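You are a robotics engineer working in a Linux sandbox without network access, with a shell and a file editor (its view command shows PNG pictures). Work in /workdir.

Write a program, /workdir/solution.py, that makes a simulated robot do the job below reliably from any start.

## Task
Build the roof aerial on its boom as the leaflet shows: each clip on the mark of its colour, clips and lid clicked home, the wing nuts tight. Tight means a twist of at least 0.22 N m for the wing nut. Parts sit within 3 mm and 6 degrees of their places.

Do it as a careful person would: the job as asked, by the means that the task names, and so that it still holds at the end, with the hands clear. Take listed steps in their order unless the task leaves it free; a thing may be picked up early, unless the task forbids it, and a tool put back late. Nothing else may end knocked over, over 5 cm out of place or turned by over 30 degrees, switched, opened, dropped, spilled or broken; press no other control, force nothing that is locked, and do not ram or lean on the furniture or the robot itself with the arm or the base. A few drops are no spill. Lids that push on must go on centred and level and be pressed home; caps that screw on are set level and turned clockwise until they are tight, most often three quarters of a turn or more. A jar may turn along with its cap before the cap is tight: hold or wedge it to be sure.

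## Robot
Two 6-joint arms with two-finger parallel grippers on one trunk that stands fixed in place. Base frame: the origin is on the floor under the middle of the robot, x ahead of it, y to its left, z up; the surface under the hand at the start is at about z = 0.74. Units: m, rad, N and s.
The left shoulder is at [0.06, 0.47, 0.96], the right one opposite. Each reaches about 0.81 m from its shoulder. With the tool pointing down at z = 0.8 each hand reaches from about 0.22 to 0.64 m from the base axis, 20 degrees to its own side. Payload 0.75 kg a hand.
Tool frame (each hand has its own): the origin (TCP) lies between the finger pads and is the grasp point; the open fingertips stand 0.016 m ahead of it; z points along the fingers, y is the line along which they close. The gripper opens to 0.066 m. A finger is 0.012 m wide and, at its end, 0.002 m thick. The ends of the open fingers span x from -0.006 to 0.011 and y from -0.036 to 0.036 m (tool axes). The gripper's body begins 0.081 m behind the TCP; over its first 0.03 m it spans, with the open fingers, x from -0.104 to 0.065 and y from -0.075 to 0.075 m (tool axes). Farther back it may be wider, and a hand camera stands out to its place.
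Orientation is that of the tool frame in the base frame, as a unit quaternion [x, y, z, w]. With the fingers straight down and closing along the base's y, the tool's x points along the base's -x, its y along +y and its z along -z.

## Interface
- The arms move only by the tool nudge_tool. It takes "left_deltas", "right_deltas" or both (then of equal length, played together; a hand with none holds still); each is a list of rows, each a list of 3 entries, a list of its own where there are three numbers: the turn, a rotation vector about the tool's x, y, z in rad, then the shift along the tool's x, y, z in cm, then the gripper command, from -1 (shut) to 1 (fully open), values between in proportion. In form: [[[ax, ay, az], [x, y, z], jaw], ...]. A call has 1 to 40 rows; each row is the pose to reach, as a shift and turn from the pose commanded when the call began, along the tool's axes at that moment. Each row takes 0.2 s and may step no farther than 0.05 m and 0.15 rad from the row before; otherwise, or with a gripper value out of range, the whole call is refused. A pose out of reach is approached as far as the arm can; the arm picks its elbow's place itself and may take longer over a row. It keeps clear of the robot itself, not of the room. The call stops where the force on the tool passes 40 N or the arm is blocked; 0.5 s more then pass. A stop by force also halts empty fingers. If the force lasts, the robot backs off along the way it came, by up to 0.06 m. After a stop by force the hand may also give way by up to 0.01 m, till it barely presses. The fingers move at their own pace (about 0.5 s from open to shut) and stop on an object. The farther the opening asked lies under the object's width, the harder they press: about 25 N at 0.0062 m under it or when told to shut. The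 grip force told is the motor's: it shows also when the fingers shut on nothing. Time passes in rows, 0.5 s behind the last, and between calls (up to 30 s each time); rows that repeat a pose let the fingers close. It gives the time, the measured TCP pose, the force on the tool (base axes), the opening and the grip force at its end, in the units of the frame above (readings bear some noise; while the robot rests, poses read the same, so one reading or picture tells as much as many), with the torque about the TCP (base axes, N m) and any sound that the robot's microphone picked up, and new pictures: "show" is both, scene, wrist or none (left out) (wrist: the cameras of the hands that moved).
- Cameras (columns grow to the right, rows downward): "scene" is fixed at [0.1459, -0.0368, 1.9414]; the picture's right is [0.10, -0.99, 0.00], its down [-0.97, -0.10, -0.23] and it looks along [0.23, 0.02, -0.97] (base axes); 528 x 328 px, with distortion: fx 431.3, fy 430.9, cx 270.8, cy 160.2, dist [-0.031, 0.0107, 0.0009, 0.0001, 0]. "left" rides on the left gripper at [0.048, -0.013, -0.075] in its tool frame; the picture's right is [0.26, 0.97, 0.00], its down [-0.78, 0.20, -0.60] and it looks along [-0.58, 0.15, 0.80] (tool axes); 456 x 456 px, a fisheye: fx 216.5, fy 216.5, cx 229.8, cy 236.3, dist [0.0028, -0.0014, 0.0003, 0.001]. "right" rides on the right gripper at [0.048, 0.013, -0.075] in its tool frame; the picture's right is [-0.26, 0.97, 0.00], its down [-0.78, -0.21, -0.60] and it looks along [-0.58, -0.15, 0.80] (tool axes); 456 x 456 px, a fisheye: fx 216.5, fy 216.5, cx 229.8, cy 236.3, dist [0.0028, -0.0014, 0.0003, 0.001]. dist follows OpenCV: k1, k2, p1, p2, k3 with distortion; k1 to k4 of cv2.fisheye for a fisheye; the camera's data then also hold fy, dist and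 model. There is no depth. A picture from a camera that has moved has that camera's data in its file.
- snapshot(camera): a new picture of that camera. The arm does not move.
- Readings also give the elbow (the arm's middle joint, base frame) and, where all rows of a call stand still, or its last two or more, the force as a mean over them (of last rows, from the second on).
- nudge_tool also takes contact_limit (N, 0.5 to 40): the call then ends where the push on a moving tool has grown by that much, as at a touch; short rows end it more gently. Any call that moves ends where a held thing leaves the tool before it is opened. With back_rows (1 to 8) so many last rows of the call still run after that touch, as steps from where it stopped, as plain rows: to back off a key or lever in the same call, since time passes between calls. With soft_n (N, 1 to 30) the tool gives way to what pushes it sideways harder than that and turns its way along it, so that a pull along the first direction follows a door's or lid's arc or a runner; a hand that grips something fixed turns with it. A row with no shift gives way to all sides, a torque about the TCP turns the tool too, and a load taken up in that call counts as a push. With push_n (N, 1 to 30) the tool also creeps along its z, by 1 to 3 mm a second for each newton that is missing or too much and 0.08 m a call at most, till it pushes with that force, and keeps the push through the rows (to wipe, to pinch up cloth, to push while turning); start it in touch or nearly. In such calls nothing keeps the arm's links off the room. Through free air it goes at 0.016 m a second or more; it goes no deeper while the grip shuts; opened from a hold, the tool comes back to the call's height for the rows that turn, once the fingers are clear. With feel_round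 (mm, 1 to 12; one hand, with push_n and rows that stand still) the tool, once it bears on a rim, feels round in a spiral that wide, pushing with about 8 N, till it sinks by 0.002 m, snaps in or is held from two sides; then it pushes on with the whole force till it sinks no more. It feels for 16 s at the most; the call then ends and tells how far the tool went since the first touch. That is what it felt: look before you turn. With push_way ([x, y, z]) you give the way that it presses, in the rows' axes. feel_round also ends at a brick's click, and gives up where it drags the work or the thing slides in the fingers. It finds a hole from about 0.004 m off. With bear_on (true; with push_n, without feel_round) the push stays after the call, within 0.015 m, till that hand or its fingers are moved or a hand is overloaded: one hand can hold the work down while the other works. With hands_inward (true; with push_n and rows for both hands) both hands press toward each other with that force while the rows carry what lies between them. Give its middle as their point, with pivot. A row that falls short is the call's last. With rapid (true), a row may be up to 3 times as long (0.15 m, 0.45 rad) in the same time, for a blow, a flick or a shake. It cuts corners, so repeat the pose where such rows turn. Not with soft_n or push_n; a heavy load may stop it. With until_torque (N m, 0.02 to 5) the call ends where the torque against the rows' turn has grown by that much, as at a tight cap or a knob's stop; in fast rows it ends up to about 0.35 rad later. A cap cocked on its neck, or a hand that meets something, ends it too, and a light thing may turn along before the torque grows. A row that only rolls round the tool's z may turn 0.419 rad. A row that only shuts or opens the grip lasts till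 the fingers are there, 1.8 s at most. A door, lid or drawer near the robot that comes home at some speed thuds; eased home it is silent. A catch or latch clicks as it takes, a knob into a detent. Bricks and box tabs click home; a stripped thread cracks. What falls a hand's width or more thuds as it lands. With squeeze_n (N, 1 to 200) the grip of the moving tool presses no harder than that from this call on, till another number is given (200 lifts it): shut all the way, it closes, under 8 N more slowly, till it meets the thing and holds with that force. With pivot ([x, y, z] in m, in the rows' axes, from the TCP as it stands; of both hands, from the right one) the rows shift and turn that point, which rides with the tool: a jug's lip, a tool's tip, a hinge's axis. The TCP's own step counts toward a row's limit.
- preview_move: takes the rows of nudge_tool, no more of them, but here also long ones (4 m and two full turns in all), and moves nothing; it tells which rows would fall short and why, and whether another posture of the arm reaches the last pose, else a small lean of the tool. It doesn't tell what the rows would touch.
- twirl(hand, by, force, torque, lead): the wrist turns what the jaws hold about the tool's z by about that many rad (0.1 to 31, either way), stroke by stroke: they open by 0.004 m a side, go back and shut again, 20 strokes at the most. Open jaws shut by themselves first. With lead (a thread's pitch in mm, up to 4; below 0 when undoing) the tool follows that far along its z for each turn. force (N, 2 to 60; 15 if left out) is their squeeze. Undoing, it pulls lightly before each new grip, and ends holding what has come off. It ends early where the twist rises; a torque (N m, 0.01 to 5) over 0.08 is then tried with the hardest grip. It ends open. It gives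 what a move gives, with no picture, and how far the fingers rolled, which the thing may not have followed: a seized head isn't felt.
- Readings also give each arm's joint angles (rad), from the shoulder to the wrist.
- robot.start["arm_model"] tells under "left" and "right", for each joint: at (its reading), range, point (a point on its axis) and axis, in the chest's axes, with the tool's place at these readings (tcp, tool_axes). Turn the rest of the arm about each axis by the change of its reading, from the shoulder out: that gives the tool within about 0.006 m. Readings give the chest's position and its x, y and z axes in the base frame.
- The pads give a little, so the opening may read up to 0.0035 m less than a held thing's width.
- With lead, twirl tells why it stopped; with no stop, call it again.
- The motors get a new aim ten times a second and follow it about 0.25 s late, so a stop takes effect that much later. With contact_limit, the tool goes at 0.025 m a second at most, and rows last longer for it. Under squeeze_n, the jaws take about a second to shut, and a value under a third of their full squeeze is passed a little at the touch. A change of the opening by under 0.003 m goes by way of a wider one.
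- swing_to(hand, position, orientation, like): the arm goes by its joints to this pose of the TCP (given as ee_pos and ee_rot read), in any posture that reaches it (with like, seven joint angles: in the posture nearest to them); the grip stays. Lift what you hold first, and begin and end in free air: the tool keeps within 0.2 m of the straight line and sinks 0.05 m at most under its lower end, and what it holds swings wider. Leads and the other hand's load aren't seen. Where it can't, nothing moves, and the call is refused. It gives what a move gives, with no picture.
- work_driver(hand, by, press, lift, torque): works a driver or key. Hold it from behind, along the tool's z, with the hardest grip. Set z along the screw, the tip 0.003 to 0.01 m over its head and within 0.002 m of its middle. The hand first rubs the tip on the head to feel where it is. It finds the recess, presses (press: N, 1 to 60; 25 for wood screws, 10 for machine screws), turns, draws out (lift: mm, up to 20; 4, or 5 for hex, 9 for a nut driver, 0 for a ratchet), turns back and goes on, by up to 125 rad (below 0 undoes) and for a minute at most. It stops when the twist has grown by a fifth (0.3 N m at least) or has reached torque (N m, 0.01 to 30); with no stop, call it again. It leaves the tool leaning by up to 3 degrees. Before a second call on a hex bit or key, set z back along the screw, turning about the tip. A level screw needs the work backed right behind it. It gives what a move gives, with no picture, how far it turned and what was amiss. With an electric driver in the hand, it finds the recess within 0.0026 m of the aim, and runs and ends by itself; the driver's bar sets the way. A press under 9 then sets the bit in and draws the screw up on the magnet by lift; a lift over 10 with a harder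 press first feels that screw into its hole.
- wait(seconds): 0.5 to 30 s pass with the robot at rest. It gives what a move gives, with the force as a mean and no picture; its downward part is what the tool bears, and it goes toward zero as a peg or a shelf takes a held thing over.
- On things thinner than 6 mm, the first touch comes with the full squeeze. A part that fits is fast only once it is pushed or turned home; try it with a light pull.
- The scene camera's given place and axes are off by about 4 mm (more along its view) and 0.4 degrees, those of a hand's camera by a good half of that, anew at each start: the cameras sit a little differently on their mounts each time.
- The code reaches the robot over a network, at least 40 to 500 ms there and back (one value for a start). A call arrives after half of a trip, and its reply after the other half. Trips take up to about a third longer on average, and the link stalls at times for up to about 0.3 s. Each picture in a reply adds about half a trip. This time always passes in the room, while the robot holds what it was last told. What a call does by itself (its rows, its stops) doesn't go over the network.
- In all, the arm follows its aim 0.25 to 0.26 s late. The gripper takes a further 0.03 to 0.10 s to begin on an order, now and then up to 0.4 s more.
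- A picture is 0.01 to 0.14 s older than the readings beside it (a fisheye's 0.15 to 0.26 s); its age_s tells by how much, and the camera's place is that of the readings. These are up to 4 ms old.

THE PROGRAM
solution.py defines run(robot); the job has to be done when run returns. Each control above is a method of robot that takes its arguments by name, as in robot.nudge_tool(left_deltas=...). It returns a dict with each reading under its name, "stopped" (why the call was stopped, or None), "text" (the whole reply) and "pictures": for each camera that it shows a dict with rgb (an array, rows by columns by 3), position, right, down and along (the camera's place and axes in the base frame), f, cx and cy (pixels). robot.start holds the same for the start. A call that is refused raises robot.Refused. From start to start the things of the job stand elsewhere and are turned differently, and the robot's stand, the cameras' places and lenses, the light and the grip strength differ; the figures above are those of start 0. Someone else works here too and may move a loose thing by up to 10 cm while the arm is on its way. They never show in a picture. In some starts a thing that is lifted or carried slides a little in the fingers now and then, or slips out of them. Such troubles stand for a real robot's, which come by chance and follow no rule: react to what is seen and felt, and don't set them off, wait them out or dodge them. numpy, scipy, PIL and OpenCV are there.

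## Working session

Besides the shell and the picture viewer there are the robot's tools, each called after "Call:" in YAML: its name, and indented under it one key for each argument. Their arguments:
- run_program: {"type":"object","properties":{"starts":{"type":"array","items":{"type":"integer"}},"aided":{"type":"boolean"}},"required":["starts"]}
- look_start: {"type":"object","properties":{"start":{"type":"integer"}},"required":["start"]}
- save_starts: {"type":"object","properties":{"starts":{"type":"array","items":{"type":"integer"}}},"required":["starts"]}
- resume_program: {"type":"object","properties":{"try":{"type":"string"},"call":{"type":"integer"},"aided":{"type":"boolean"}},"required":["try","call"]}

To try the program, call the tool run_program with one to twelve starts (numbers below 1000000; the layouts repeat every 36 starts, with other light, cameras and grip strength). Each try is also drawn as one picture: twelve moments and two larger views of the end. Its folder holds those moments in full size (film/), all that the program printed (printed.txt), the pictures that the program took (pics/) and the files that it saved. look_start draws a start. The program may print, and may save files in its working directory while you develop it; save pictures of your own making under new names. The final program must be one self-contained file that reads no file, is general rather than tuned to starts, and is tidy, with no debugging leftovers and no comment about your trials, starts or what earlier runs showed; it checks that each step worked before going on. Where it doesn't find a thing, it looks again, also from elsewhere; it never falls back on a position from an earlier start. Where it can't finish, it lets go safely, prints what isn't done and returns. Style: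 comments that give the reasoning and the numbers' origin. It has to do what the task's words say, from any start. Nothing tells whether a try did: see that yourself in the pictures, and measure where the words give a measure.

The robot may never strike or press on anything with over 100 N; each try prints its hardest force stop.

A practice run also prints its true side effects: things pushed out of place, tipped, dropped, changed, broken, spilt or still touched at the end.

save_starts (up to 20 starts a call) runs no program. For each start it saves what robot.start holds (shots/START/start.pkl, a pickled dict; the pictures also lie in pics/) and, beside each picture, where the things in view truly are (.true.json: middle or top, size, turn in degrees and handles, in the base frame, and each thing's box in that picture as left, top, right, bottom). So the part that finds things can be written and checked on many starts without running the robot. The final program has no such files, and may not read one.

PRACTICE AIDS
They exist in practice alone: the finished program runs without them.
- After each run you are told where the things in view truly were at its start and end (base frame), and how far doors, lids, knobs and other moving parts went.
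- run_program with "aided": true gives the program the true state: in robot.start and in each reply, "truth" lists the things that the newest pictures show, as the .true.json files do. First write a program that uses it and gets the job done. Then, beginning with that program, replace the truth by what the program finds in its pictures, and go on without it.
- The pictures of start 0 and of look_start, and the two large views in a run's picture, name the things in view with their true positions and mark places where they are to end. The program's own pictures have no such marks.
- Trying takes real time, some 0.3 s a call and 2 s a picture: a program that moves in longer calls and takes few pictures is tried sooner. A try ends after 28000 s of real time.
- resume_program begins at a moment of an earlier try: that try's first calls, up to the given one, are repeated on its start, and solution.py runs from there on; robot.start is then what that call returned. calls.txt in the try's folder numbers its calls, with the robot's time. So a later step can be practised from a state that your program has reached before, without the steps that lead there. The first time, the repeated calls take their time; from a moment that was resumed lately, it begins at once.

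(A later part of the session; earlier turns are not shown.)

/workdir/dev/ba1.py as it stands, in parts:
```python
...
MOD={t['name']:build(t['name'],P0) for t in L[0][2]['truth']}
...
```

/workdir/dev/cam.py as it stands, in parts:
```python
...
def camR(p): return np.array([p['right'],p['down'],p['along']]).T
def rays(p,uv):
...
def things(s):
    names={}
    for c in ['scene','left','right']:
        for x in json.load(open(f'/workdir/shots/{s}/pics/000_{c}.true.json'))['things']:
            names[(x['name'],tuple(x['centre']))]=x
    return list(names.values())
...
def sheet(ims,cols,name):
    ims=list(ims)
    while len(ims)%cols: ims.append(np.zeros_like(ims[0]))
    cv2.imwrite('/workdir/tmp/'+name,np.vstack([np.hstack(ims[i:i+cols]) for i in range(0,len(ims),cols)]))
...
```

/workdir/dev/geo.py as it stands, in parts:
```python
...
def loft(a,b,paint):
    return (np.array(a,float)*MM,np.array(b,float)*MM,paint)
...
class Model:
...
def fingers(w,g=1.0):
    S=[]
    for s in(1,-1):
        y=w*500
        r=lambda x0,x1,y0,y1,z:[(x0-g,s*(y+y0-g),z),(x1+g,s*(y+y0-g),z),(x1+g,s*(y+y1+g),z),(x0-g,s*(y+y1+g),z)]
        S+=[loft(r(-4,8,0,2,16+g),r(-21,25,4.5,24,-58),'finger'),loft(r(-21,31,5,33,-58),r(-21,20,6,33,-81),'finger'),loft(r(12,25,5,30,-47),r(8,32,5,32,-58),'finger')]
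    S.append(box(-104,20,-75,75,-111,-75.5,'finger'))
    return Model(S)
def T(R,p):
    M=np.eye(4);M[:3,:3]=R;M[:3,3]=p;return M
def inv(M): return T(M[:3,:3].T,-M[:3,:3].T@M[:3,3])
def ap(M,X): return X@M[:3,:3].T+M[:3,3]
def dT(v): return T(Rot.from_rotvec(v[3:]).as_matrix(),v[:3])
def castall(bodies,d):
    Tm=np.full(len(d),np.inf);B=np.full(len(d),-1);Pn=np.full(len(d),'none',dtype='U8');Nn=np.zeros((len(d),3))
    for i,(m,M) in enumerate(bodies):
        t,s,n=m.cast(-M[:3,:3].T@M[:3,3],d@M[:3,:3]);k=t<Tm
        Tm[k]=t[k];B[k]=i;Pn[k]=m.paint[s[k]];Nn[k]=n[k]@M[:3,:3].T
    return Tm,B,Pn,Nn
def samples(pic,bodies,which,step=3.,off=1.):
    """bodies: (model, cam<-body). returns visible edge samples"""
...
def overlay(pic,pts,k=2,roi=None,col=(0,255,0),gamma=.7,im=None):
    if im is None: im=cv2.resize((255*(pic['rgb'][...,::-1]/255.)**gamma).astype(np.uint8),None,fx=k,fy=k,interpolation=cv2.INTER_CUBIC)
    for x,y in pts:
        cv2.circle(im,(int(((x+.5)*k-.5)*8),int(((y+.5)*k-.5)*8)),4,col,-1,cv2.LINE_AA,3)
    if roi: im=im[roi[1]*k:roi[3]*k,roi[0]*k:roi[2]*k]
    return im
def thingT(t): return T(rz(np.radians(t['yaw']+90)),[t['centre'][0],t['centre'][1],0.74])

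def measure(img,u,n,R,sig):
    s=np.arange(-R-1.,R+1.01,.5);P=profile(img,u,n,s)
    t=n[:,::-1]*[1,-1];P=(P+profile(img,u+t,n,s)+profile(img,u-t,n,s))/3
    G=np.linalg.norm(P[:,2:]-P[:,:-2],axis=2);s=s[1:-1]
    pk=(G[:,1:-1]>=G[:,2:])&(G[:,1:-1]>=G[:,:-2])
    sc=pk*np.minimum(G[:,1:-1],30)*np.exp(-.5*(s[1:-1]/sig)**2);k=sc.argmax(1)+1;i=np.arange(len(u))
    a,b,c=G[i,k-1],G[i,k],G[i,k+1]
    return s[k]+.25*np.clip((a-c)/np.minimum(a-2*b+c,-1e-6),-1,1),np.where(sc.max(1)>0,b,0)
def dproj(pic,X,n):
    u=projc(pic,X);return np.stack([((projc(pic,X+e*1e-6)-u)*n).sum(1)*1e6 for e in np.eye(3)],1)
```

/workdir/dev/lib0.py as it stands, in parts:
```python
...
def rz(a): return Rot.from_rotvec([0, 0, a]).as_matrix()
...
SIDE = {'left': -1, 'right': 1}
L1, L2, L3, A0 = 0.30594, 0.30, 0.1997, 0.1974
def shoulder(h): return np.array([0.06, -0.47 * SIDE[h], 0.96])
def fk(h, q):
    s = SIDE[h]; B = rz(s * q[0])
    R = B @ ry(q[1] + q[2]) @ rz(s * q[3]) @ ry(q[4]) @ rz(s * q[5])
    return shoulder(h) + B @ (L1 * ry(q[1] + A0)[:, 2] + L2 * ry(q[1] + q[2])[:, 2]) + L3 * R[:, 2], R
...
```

View /workdir/tmp/a.png

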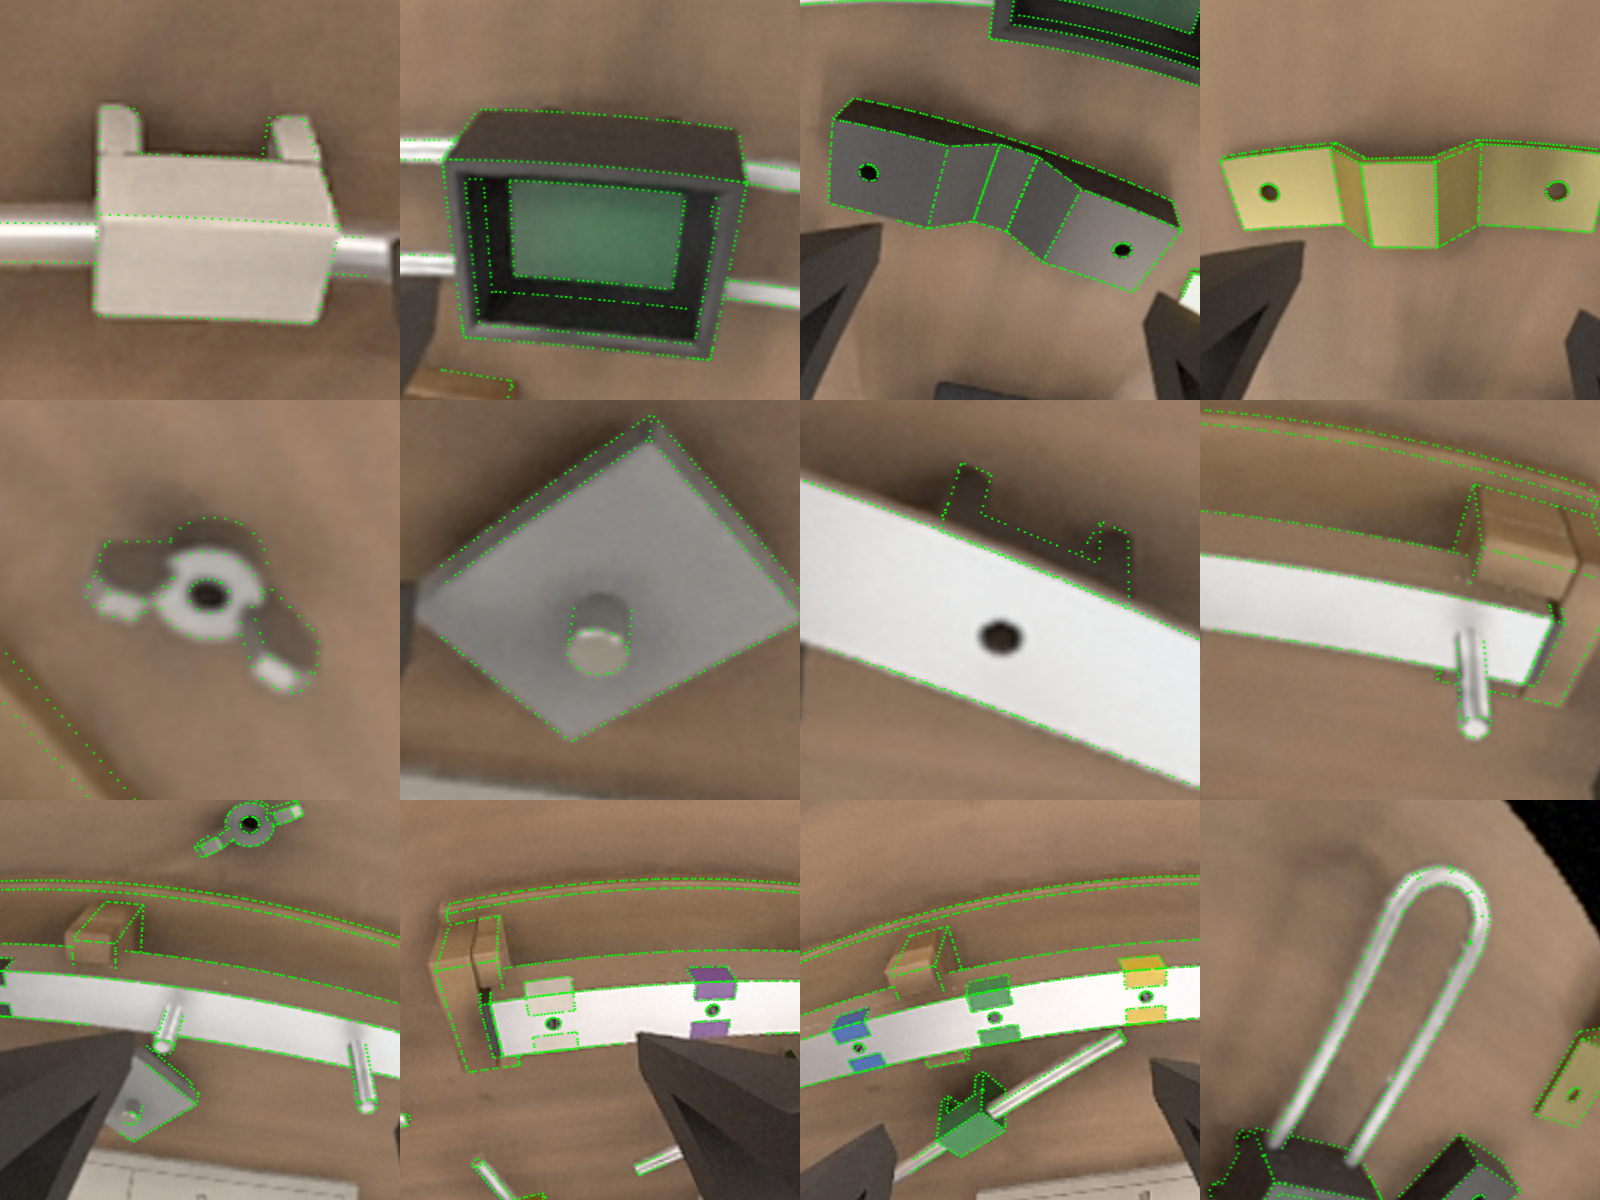

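```bash
cd /workdir/dev
cat > reg.py <<'EOF'
from geo import *
from cam import *
from lib0 import *
np.set_printoptions(suppress=True,precision=2,linewidth=200)
V,P,OB=pickle.load(open('../tmp/V2.pkl','rb'))
def jac(h,q):
    p,R=fk(h,q);J=np.zeros((6,6))
    for j in range(6):
        p1,R1=fk(h,q+np.eye(6)[j]*1e-6);J[:,j]=np.r_[p1-p,Rot.from_matrix(R1@R.T).as_rotvec()]*1e6
    return J
for h in SIDE:
    W=[v for v in V if v['h']==h and v['qual']>.6]
    Y=[];S=[];F={k:[] for k in('tool','base','joint','jrot','grav','lin')}
    for v in W:
        Ht=v['C']@inv(v['C0'])@v['H'];H=v['H'];R=H[:3,:3]
        Y.append(np.r_[Ht[:3,3]-H[:3,3],Rot.from_matrix(Ht[:3,:3]@R.T).as_rotvec()])
        Rc=v['C'][:3,:3];d=H[:3,3]-v['C'][:3,3];A=np.block([[Rc,-np.cross(np.eye(3),d)@Rc],[np.zeros((3,3)),Rc]])
        S.append(A@np.linalg.inv(v['info'])@A.T)
        J=jac(h,v['q']);F['tool'].append(np.kron(np.eye(2),R));F['base'].append(np.eye(6));F['joint'].append(J);F['jrot'].append(J*np.r_[0,0,0,1,1,1][:,None])
        q=v['q'];r=np.linalg.norm((H[:3,3]-shoulder(h))[:2])
        F['grav'].append(np.c_[J[:,1]*np.sin(q[1]+A0),J[:,1]*np.sin(q[1]+q[2]),J[:,2]*np.sin(q[1]+q[2]),J[:,1]*J[2,1],J[:,2]*J[2,2],J[:,3]*J[2,3],J[:,4]*J[2,4]])
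        F['lin'].append(np.c_[J*np.sin(q),J*np.cos(q)])
    Y=np.array(Y);sc=np.r_[[1e3]*3,[57.3]*3];print(h,len(W),'meas sd',np.median([np.sqrt(np.diag(s)) for s in S],0)*sc,'raw',Y.mean(0)*sc,Y.std(0)*sc)
    Wt=[np.linalg.cholesky(np.linalg.inv(s+np.diag((np.r_[.5,.5,.5,.15,.15,.15]/sc)**2))).T for s in S]
    for use in (['tool'],['tool','base'],['tool','joint'],['tool','joint','base'],['tool','joint','base','grav'],['tool','joint','base','jrot'],['tool','joint','base','grav','lin']):
        A=np.concatenate([np.array(F[k]) for k in use],2)
        a=np.vstack([w@x for w,x in zip(Wt,A)]);b=np.concatenate([w@y for w,y in zip(Wt,Y)])
        x=np.linalg.solve(a.T@a+np.eye(a.shape[1])/.05**2,a.T@b);r=Y-A@x
        print('  ',use,'rms',np.sqrt((r**2).mean(0))*sc)
        if len(use)==3 or use==['tool','joint']: print('      ',x*1e3)
EOF
python3 reg.py
```

```text
left 63 meas sd [0.19 0.27 0.25 0.15 0.16 0.07] raw [ 0.34 -1.58 -2.36  2.09 -0.91 -2.18] [2.07 1.95 1.82 0.35 0.74 0.5 ]
   ['tool'] rms [1.81 2.16 1.79 2.03 1.37 0.62]
   ['tool', 'base'] rms [1.8  1.76 1.79 0.36 0.69 0.5 ]
   ['tool', 'joint'] rms [0.46 0.38 0.71 0.23 0.17 0.07]
       [ -1.19  -0.51   2.03  -0.23  -2.34  -4.13  18.21   2.07  -1.94 -48.54  -0.26   1.13]
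   ['tool', 'joint', 'base'] rms [0.21 0.25 0.66 0.1  0.08 0.06]
       [ -1.3   -0.42   1.63  -0.14  -1.67   1.32  15.12   7.8   -4.09 -46.83   1.77   0.66  -0.08  -1.43   1.7    0.65  -7.43   2.32]
   ['tool', 'joint', 'base', 'grav'] rms [0.21 0.24 0.58 0.1  0.1  0.05]
   ['tool', 'joint', 'base', 'jrot'] rms [0.21 0.24 0.65 0.09 0.08 0.06]
   ['tool', 'joint', 'base', 'grav', 'lin'] rms [0.2  0.25 0.55 0.09 0.09 0.05]
right 57 meas sd [0.2  0.24 0.37 0.2  0.21 0.1 ] raw [ 1.34 -2.05  0.07 -2.21  0.84  4.37] [2.51 2.14 2.27 1.11 0.84 0.76]
   ['tool'] rms [2.87 2.8  2.44 2.35 1.36 0.83]
   ['tool', 'base'] rms [2.41 1.85 2.21 1.04 0.81 0.76]
   ['tool', 'joint'] rms [1.31 2.07 0.76 0.54 0.43 0.3 ]
       [  0.99   0.07  -1.6    1.66   2.81 -30.88   7.36  20.61 -31.45 -39.71  43.9  -17.71]
   ['tool', 'joint', 'base'] rms [0.38 0.8  0.56 0.5  0.4  0.28]
       [  1.05   0.09  -1.7    1.22   2.18 -24.15  13.83   6.67  -7.93 -40.22  39.79 -17.22   6.82   0.02  -0.84   2.91  -0.82   1.08]
   ['tool', 'joint', 'base', 'grav'] rms [0.36 0.75 0.55 0.48 0.42 0.28]
   ['tool', 'joint', 'base', 'jrot'] rms [0.38 0.74 0.56 0.47 0.43 0.28]
   ['tool', 'joint', 'base', 'grav', 'lin'] rms [0.35 0.7  0.55 0.49 0.41 0.27]
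```

```bash
cd /workdir/dev && cat > reg2.py <<'EOF'
exec(open('reg.py').read().split("for h in SIDE")[0])
import sys
for h in SIDE:
    W=[v for v in V if v['h']==h and v['qual']>.6]
    Y=[];S=[];A=[];Js=[];X=[];prev=None;TQ=[]
    for v in W:
        Ht=v['C']@inv(v['C0'])@v['H'];H=v['H'];R=H[:3,:3]
        Y.append(np.r_[Ht[:3,3]-H[:3,3],Rot.from_matrix(Ht[:3,:3]@R.T).as_rotvec()])
        Rc=v['C'][:3,:3];d=H[:3,3]-v['C'][:3,3];B=np.block([[Rc,-np.cross(np.eye(3),d)@Rc],[np.zeros((3,3)),Rc]])
        S.append(B@np.linalg.inv(v['info'])@B.T)
        J=jac(h,v['q']);Js.append(J);A.append(np.c_[np.kron(np.eye(2),R),J,np.eye(6)])
        com=R@[-.015,0,-.11];tq=-(J[:3]+np.cross(J[3:].T,com).T)[2];TQ.append(tq)
    Y=np.array(Y);A=np.array(A);TQ=np.array(TQ);Js=np.array(Js);sc=np.r_[[1e3]*3,[57.3]*3]
    Wt=[np.linalg.cholesky(np.linalg.inv(s+np.diag((np.r_[.3,.3,.3,.1,.1,.1]/sc)**2))).T for s in S]
    def fit(A,name):
        a=np.vstack([w@x for w,x in zip(Wt,A)]);b=np.concatenate([w@y for w,y in zip(Wt,Y)])
        x=np.linalg.solve(a.T@a+np.eye(a.shape[1])/.05**2,a.T@b);r=Y-A@x
        print(h,name,np.sqrt((r**2).mean(0))*sc,'\n    ',x*1e3);return r
    r=fit(A,'base')
    fit(np.concatenate([A,(Js*np.sign(TQ)[:,None])[:,:,3:]],2),'sign')
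    fit(np.concatenate([A,(Js*np.tanh(TQ/.002)[:,None])[:,:,3:],(Js*TQ[:,None]*5)[:,:,1:]],2),'sign+flex')
    Fq=np.array([J[:3].T@v['F'] for J,v in zip(Js,W)])
    fit(np.concatenate([A,(Js*np.tanh(TQ/.002)[:,None])[:,:,3:],(Js*TQ[:,None]*5)[:,:,1:],(Js*Fq[:,None])[:,:,:3]],2),'sign+flex+fric')
    if h=='right':
      for v,J,e,t in list(zip(W,Js,r,TQ))[:30]: print(v['i'],(np.linalg.solve(J,e)*1e3).round(0),(t[3:]*1e3).round(0),v['q'][3:].round(1))
EOF
python3 reg2.py
```

```text
left base [0.21 0.25 0.66 0.1  0.09 0.06] 
     [ -1.3   -0.42   1.68  -0.12  -1.54   2.26  15.11   7.67  -4.03 -46.78   1.62   1.71  -0.09  -1.42   1.72   0.72  -7.17   2.15]
left sign [0.21 0.24 0.65 0.1  0.08 0.06] 
     [ -1.29  -0.42   1.18  -0.07  -1.61   2.54  15.1    7.59  -4.16 -46.65   1.96   2.06  -0.07  -1.41   1.12   0.76  -7.41   2.02  -0.44  -0.66   0.02]
left sign+flex [0.22 0.25 0.64 0.09 0.09 0.05] 
     [ -1.29  -0.43   1.24  -0.17  -1.49   1.76  15.02  15.67  -8.61 -46.65   0.9    1.29  -0.11  -1.44   2.4    0.23  -8.73   1.93  -0.19  -0.46   0.44  -2.14   2.99  -2.72  -4.68  -0.02]
left sign+flex+fric [0.21 0.24 0.64 0.09 0.09 0.05] 
     [ -1.29  -0.43   1.19  -0.18  -1.53   1.65  14.97  16.22  -8.67 -46.61   0.92   1.21  -0.09  -1.45   2.42   0.18  -8.87   1.85  -0.23  -0.41   0.43  -2.33   3.06  -2.62  -4.74  -0.02  -0.07   0.12
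   0.09]
right base [0.36 0.81 0.55 0.51 0.4  0.28] 
     [  1.07   0.09  -1.48   1.13   2.14 -28.4   13.72   5.75  -7.48 -40.35  39.41 -13.32   6.74   0.09  -0.96   2.65  -0.02   0.82]
right sign [0.36 0.8  0.55 0.51 0.4  0.28] 
     [  1.08   0.08  -1.95   1.08   2.   -28.83  13.81   5.65  -7.68 -40.32  39.97 -12.81   6.78   0.06  -1.56   2.68  -0.16   0.82  -0.45  -0.56   0.12]
right sign+flex [0.36 0.77 0.57 0.49 0.42 0.28] 
     [  1.12   0.12  -2.11   0.88   2.17 -26.54  14.18  21.69 -10.55 -40.51  40.29 -15.23   6.63  -0.23   1.54   5.21  -3.85   0.2   -0.36  -0.01  -0.39  -2.64  -2.    -1.62  -4.19  -0.01]
right sign+flex+fric [0.36 0.77 0.56 0.49 0.42 0.28] 
     [  1.1    0.11  -2.14   0.86   2.02 -26.55  14.18  23.75 -11.21 -40.51  40.25 -15.2    6.64  -0.22   1.79   5.46  -4.22   0.21  -0.51  -0.04  -0.26  -3.24  -1.64   0.02  -3.34  -0.    -0.02   0.23
   0.06]
2 [-4.  0. -2.  8.  3. -7.] [ 15. -35.  -0.] [-0.2  1.1  2.7]
4 [ -2.   1.   5.   4.  -7. -11.] [-12.  -8.   0.] [0.5 0.8 1.1]
5 [-1. -2.  4. -1. -5. -6.] [ 27. -20.   0.] [-0.4  0.9  2.1]
6 [-11.   2.  -4.  31.  -4. -40.] [21.  6. -0.] [-0.5  0.6  1.4]
7 [-0. -1.  4.  1. -7. -4.] [-10. -14.   0.] [0.3 1.2 0.6]
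8 [ 3. -1.  3. -6. -5.  7.] [ -2. -17.   0.] [0.  1.3 0. ]
9 [  1.   1.   3. -10.  -8.   3.] [ 1. 39.  0.] [-0.   0.4  0.1]
12 [-2.  1. -3. -4.  4. -4.] [-20.  14.   0.] [ 0.5  0.5 -1.2]
13 [-1.  1. -1.  1.  0. -3.] [  7. -14.   0.] [-0.2  1.2 -0.5]
14 [ -1. -14.  32. -11. -47.  21.] [ 11. -10.   0.] [-0.4  1.  -1. ]
15 [-16. -16.  30.  41. -32. -37.] [-29. -17.   0.] [ 0.4  0.9 -1.9]
18 [ 2.  2. -7. -6.  7.  6.] [-36.  -3.  -0.] [ 0.3  1.1 -1.7]
19 [ 1.  5. -8. -2.  7. -0.] [14. -7. -0.] [-0.3  1.3 -1.1]
20 [ 3. -0.  1. -4.  2.  7.] [  7. -15.   0.] [-0.2  1.7 -0.5]
21 [ 3. -1.  3. -9. -5.  9.] [-21.  23.   0.] [ 0.3  0.7 -0.9]
24 [-0.  1.  2.  1. -6. -2.] [ 6. 36.  0.] [-0.1  0.6  0.3]
25 [-3. -6. 11.  9. -5. -0.] [ -3. -16.   0.] [0.1 1.8 0.2]
26 [-5. -1.  4. 13. -3. -9.] [-12. -15.  -0.] [0.3 1.4 0.8]
27 [ -2.  -5.   8.   6. -10.  -9.] [28.  7. -0.] [-0.3  0.8  1.3]
28 [ -6.   1.  -8.  15.   6. -12.] [ 32. -19.   0.] [-0.3  1.2  2.1]
29 [-12.   3.   4.  33.   2. -32.] [-14.  -6.  -1.] [0.4 1.  1.4]
30 [-23.   5.  -8.  79.  29. -75.] [-8.  7. -0.] [0.4 0.6 2.2]
31 [ 5. -3.  4. -9. -4.  4.] [ 15. -36.  -0.] [-0.1  1.5  2.7]
34 [ 1. -2.  3. -2. -1. -1.] [ 22. -31.   0.] [-0.2  1.2  2.5]
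35 [-10.  -3.  -2. -18.  20.  10.] [-9.  1. -0.] [0.5 0.6 1.7]
38 [ 1. -1.  3. -1. -3. -0.] [-13.  -7.   0.] [0.4 1.  1.1]
39 [ 1.  0. -0. -1.  1. -1.] [ 30. -14.  -0.] [-0.4  0.9  1.9]
40 [ 1.  0. -0. -2. -1.  2.] [20. 17. -0.] [-0.4  0.6  1.1]
41 [-0. -0.  1.  1. -1. -1.] [ -8. -14.  -0.] [0.2 1.4 0.5]
42 [-0.  2. -4.  2.  4. -1.] [  1. -16.   0.] [-0.   1.5 -0.1]
```

```bash
cd /workdir/dev
cat > fing.py <<'EOF'
import os; os.environ['OPENBLAS_NUM_THREADS']='1'
from geo import *
from cam import *
np.set_printoptions(suppress=True,precision=2,linewidth=200)
P0=dict(x0=-4,x1=8,y0=0,y1=2,z=15,X0=-16,X1=19,Y0=3.5,Y1=18,X2=19,x2=8)
def fm(p,w):
    S=[]
    for s in(1,-1):
        y=w*500
        r=lambda x0,x1,x2,y0,y1,z:[(x0,s*(y+y0),z),(x1,s*(y+y0),z),(x2,s*(y+y1),z),(x0,s*(y+y1),z)]
        S.append(loft(r(p['x0'],p['x1'],p['x1'],p['y0'],p['y1'],p['z']),r(p['X0'],p['X1'],p['X1'],p['Y0'],p['Y1'],-40),'x'))
    return Model(S)
V=[]
for s in range(36):
    d=pickle.load(open(f'../shots/{s}/start.pkl','rb'))
    for h in('left','right'):
        p=d['pictures'][h];V.append([p,inv(T(Rot.from_matrix(camR(p)).as_matrix(),p['position']))@T(Rot.from_quat(d[h+'_ee_rot']).as_matrix(),d[h+'_ee_pos']),.066,len(V)])
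for tag,kw,o in pickle.load(open('../runs/007_start0/log.pkl','rb')):
    if tag.split()[0] in('shut','lift','above'):
        for h,p in o['pictures'].items(): V.append([p,V[int(h=='right')][1],o[h+'_grip_width'],int(h=='right')])
P=dict(P0);names=list(P);nP=len(P);N=nP+72*6;X=np.zeros((72,6))
for R,sig in [(10,6),(8,4),(6,3),(5,2.5),(4,2),(3,1.5),(3,1.2),(2,1.),(2,1.)]:
    H=np.zeros((N,N));g_=np.zeros(N);res=[];U=[]
    for p,M0,w_,vi in V:
        M=dT(X[vi])@M0;m=fm(P,w_);s=samples(p,[(m,M)],[0]);k=(ap(inv(M),s['X'])[:,2]>-.036)&(s['p1']!=s['p2']);s={a:b[k] for a,b in s.items()}
        r,st=measure(cv2.GaussianBlur(p['rgb'].astype(np.float32),(0,0),.5),s['u'],s['n'],R,sig);g=dproj(p,s['X'],s['n']);U.append(s['u'])
        J=np.zeros((len(r),nP+6));J[:,nP:]=np.c_[g,np.cross(s['X'],g)]
        for j,a in enumerate(names):
            m2=fm({**P,a:P[a]+.01},w_);t=s['t'][:,None];J[:,j]=((g@M[:3,:3])*((m2.A-m.A)[s['E']]*(1-t)+(m2.B-m.B)[s['E']]*t)).sum(1)*100
        w=np.clip(st/20,0,1)**2/(1+(r/(sig/1.5))**2)**2/(3*sig**2);idx=np.r_[np.arange(nP),nP+6*vi+np.arange(6)]
        H[np.ix_(idx,idx)]+=J.T@(J*w[:,None]);g_[idx]+=J.T@(w*r);res.append(r[st>10])
    pr=np.r_[np.full(nP,1/5.**2),np.tile([1/.0015**2]*3+[1/.003**2]*3,72)]
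    x=np.linalg.solve(H+np.diag(pr),g_-pr*np.r_[[P[a]-P0[a] for a in names],X.ravel()])
    for j,a in enumerate(names): P[a]+=x[j]
    X+=x[nP:].reshape(72,6)
print(np.median(abs(np.concatenate(res))),{a:round(float(P[a]),1) for a in P})
print(X[:2]*1e3,X[::2].mean(0)*1e3,X[1::2].mean(0)*1e3,X.std(0)*1e3)
G=np.array([inv(v[1])[:3,3] for v in V[:72]]);Tr=np.array([inv(dT(x)@v[1])[:3,3] for v,x in zip(V,X)])
print('given',G[::2].mean(0)*1e3,G[::2].std(0)*1e3,'true',Tr[::2].std(0)*1e3,[np.corrcoef(G[::2,i],Tr[::2,i])[0,1] for i in range(3)])
sheet([overlay(V[i][0],U[i],3,(40,150,330,330) if i%2==0 else (120,150,410,330)) for i in(10,11,len(V)-7,len(V)-2)],2,'a.png')
EOF
python3 fing.py
```

```text
0.14338742196559906 {'x0': -1.8, 'x1': 8.2, 'y0': 0.0, 'y1': 2.0, 'z': 15.7, 'X0': -21.6, 'X1': 19.2, 'Y0': 5.5, 'Y1': 26.1, 'X2': 19.0, 'x2': 8.0}
[[ 0.44  0.03 -1.77  0.31 -0.17  0.89]
 [ 0.64  0.03  0.21 -0.52  0.12 -0.52]] [-0.19 -0.21  0.13  0.04 -0.28 -0.19] [-0.41  0.25 -0.08 -0.08 -0.28 -0.42] [0.92 1.02 1.23 0.45 0.44 1.3 ]
given [ 47.64 -12.75 -74.97] [0.29 0.31 0.14] true [1.02 0.69 1.28] [np.float64(0.22374509473692575), np.float64(0.23182916706821358), np.float64(0.12901962373614403)]
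```

View /workdir/tmp/a.png

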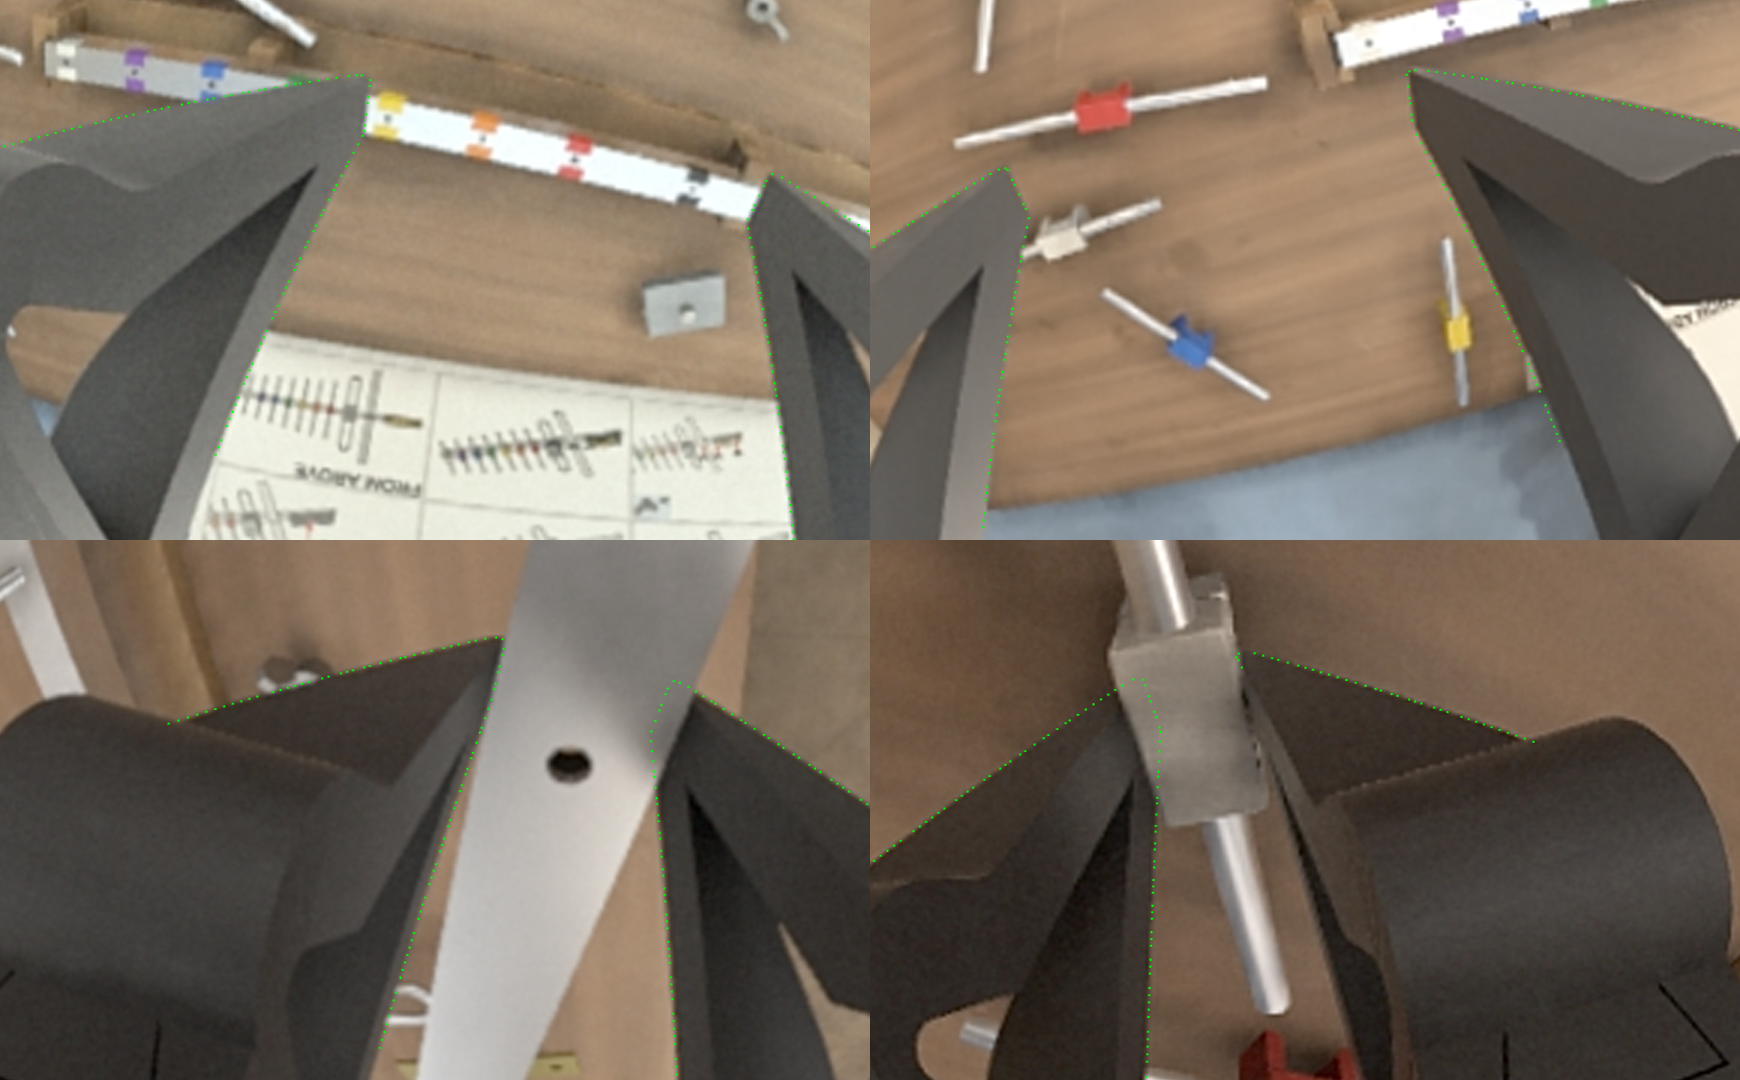

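```bash
cd /workdir/dev && cat > col.py <<'EOF'
import os; os.environ['OPENBLAS_NUM_THREADS']='1'
import geo,pickle
geo.P0.update(pickle.load(open('../tmp/V2.pkl','rb'))[1]);geo.P0['fz0']=18
from ba1 import *
np.set_printoptions(precision=4)
for h in SIDE:
    M=np.array([inv(v['H'])@v['C0'] for v in V if v['h']==h]);R=Rot.from_matrix(M[:,:3,:3]);Mm=T(R.mean().as_matrix(),M[:,:3,3].mean(0))
    print(h,M[:,:3,3].mean(0)*1e3,M[:,:3,3].std(0)*1e3,R.mean().as_rotvec(),(R*R.mean().inv()).as_rotvec().std(0)*1e3)
    a=np.array([(v['C0']@inv(Mm))[:3,3] for v in V if v['h']==h]);b=np.array([v['H'][:3,3] for v in V if v['h']==h]);c=np.array([fk(h,v['q'])[0] for v in V if v['h']==h])
    print('cam-ee',(a-b).std(0)*1e3,'cam-q',(a-c).std(0)*1e3,'ee-q',(b-c).std(0)*1e3, 'tool',np.mean([v['H'][:3,:3].T@(v['H'][:3,3]-fk(h,v['q'])[0]) for v in V if v['h']==h],0)*1e3)
D=[];g=np.mgrid[0:456:2,0:456:2].reshape(2,-1).T[:,::-1]
for s in range(36):
    d=pickle.load(open(f'../shots/{s}/start.pkl','rb'))
    if s in(16,23): continue
    for h in SIDE:
        p=d['pictures'][h];v=dict(pic=p,H=T(Rot.from_quat(d[h+'_ee_rot']).as_matrix(),d[h+'_ee_pos']),C0=T(Rot.from_matrix(camR(p)).as_matrix(),p['position']),things=[t for t in things(s) if t['name'] in MOD])
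        C,q=fit(v,v['C0'],[(24,0),(10,6),(8,4),(6,3),(4,2),(3,1.5)])
        if q<.6: print('bad',s,h,round(q,2),end=';');continue
        r=rays(p,g);B=[(MOD[t['name']],inv(C)@thingT(t)) for t in v['things']]+[(fingers(.066,4),inv(v['C0'])@v['H'])]
        t,b,pn,nn=castall(B,r);w=r@C[:3,:3].T;X=C[:3,3]+w*((.74-C[2,3])/w[:,2])[:,None];bx=[t for t in v['things'] if 'boom' in t['name']][0]['centre'][0]
        up=(nn@C[:3,:3].T)[:,2]>.5;pn=np.array([a if u or a in('none','finger','rod') else a+'_s' for a,u in zip(pn,up)])
        inside=np.linalg.norm(g-[229.8,236.3],axis=1)<225
        pn[(pn=='none')&(X[:,0]>bx-.16)&(X[:,0]<bx+.13)&(abs(X[:,1])<.5)&(w[:,2]<0)]='table';pn[~inside]='none'
        rgb=p['rgb'][::2,::2].reshape(-1,3).astype(float);med=np.median(rgb[pn=='table'],0);e={'med':med}
        for m in set(pn)-{'none','finger'}:
            k=cv2.erode((pn==m).reshape(228,228).astype(np.uint8),cv2.getStructuringElement(cv2.MORPH_CROSS,(3,3))).ravel()>0 if m not in('rod','hole','steel') else pn==m
            if k.any(): e[m]=rgb[k][np.random.permutation(k.sum())[:300]]
        D.append(e)
pickle.dump(D,open('../tmp/col.pkl','wb'))
EOF
python3 col.py; cat > col2.py <<'EOF'
import pickle,numpy as np
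np.set_printoptions(suppress=True,precision=2,linewidth=200)
D=pickle.load(open('../tmp/col.pkl','rb'))
def f(c):
    l=np.log(c+8.);return np.stack([l.mean(-1),l[...,0]-l[...,2],l[...,1]-(l[...,0]+l[...,2])/2],-1)
M=f(np.array([e['med'] for e in D]));print(len(D),'table med',M.mean(0),M.std(0),M.min(0),M.max(0))
for m in sorted(set(k for e in D for k in e)-{'med'}):
    X=np.vstack([f(e[m])-f(e['med']) for e in D if m in e])
    print('%-9s'%m,len(X),'med',np.median(X,0),'5%',np.percentile(X,5,0),'95%',np.percentile(X,95,0))
EOF
python3 col2.py
```

```text
left [ 47.5744 -12.6913 -74.9368] [0.2616 0.3315 0.1689] [-0.5441 -0.4177  1.2639] [1.3955 1.1279 0.7651]
cam-ee [0.1713 0.1654 0.1573] cam-q [0.2413 0.3206 0.274 ] ee-q [0.2608 0.2797 0.2815] tool [ 0.1229  0.0511 -0.1859]
right [ 47.7933  12.7477 -76.0282] [0.5541 0.4507 0.2116] [-0.4483 -0.5817  1.7586] [1.4101 1.3919 0.8601]
cam-ee [0.2747 0.2854 0.1805] cam-q [0.3582 0.4242 0.3259] ee-q [0.2623 0.3278 0.2767] tool [-0.0031 -0.023  -0.1924]Traceback (most recent call last):
  File "/workdir/dev/col.py", line 17, in <module>
    C,q=fit(v,v['C0'],[(24,0),(10,6),(8,4),(6,3),(4,2),(3,1.5)])
        ~~~^^^^^^^^^^^^^^^^^^^^^^^^^^^^^^^^^^^^^^^^^^^^^^^^^^^^^
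  File "/workdir/dev/ba1.py", line 24, in fit
    ss=np.arange(-R*1.5,R*1.5+1);P=profile(img,u,n,ss);G=np.minimum(np.linalg.norm(np.gradient(P,axis=1),axis=2),20)
                                   ~~~~~~~^^^^^^^^^^^^
  File "/workdir/dev/geo.py", line 141, in profile
    return cv2.remap(img,q[...,0],q[...,1],cv2.INTER_CUBIC,borderMode=cv2.BORDER_REPLICATE)
           ~~~~~~~~~^^^^^^^^^^^^^^^^^^^^^^^^^^^^^^^^^^^^^^^^^^^^^^^^^^^^^^^^^^^^^^^^^^^^^^^
cv2.error: OpenCV(4.12.0) /io/opencv/modules/imgproc/src/imgwarp.cpp:1703: error: (-215:Assertion failed) !_map1.empty() in function 'remap'

Traceback (most recent call last):
  File "/workdir/dev/col2.py", line 3, in <module>
    D=pickle.load(open('../tmp/col.pkl','rb'))
                  ~~~~^^^^^^^^^^^^^^^^^^^^^^^
FileNotFoundError: [Errno 2] No such file or directory: '../tmp/col.pkl'
```

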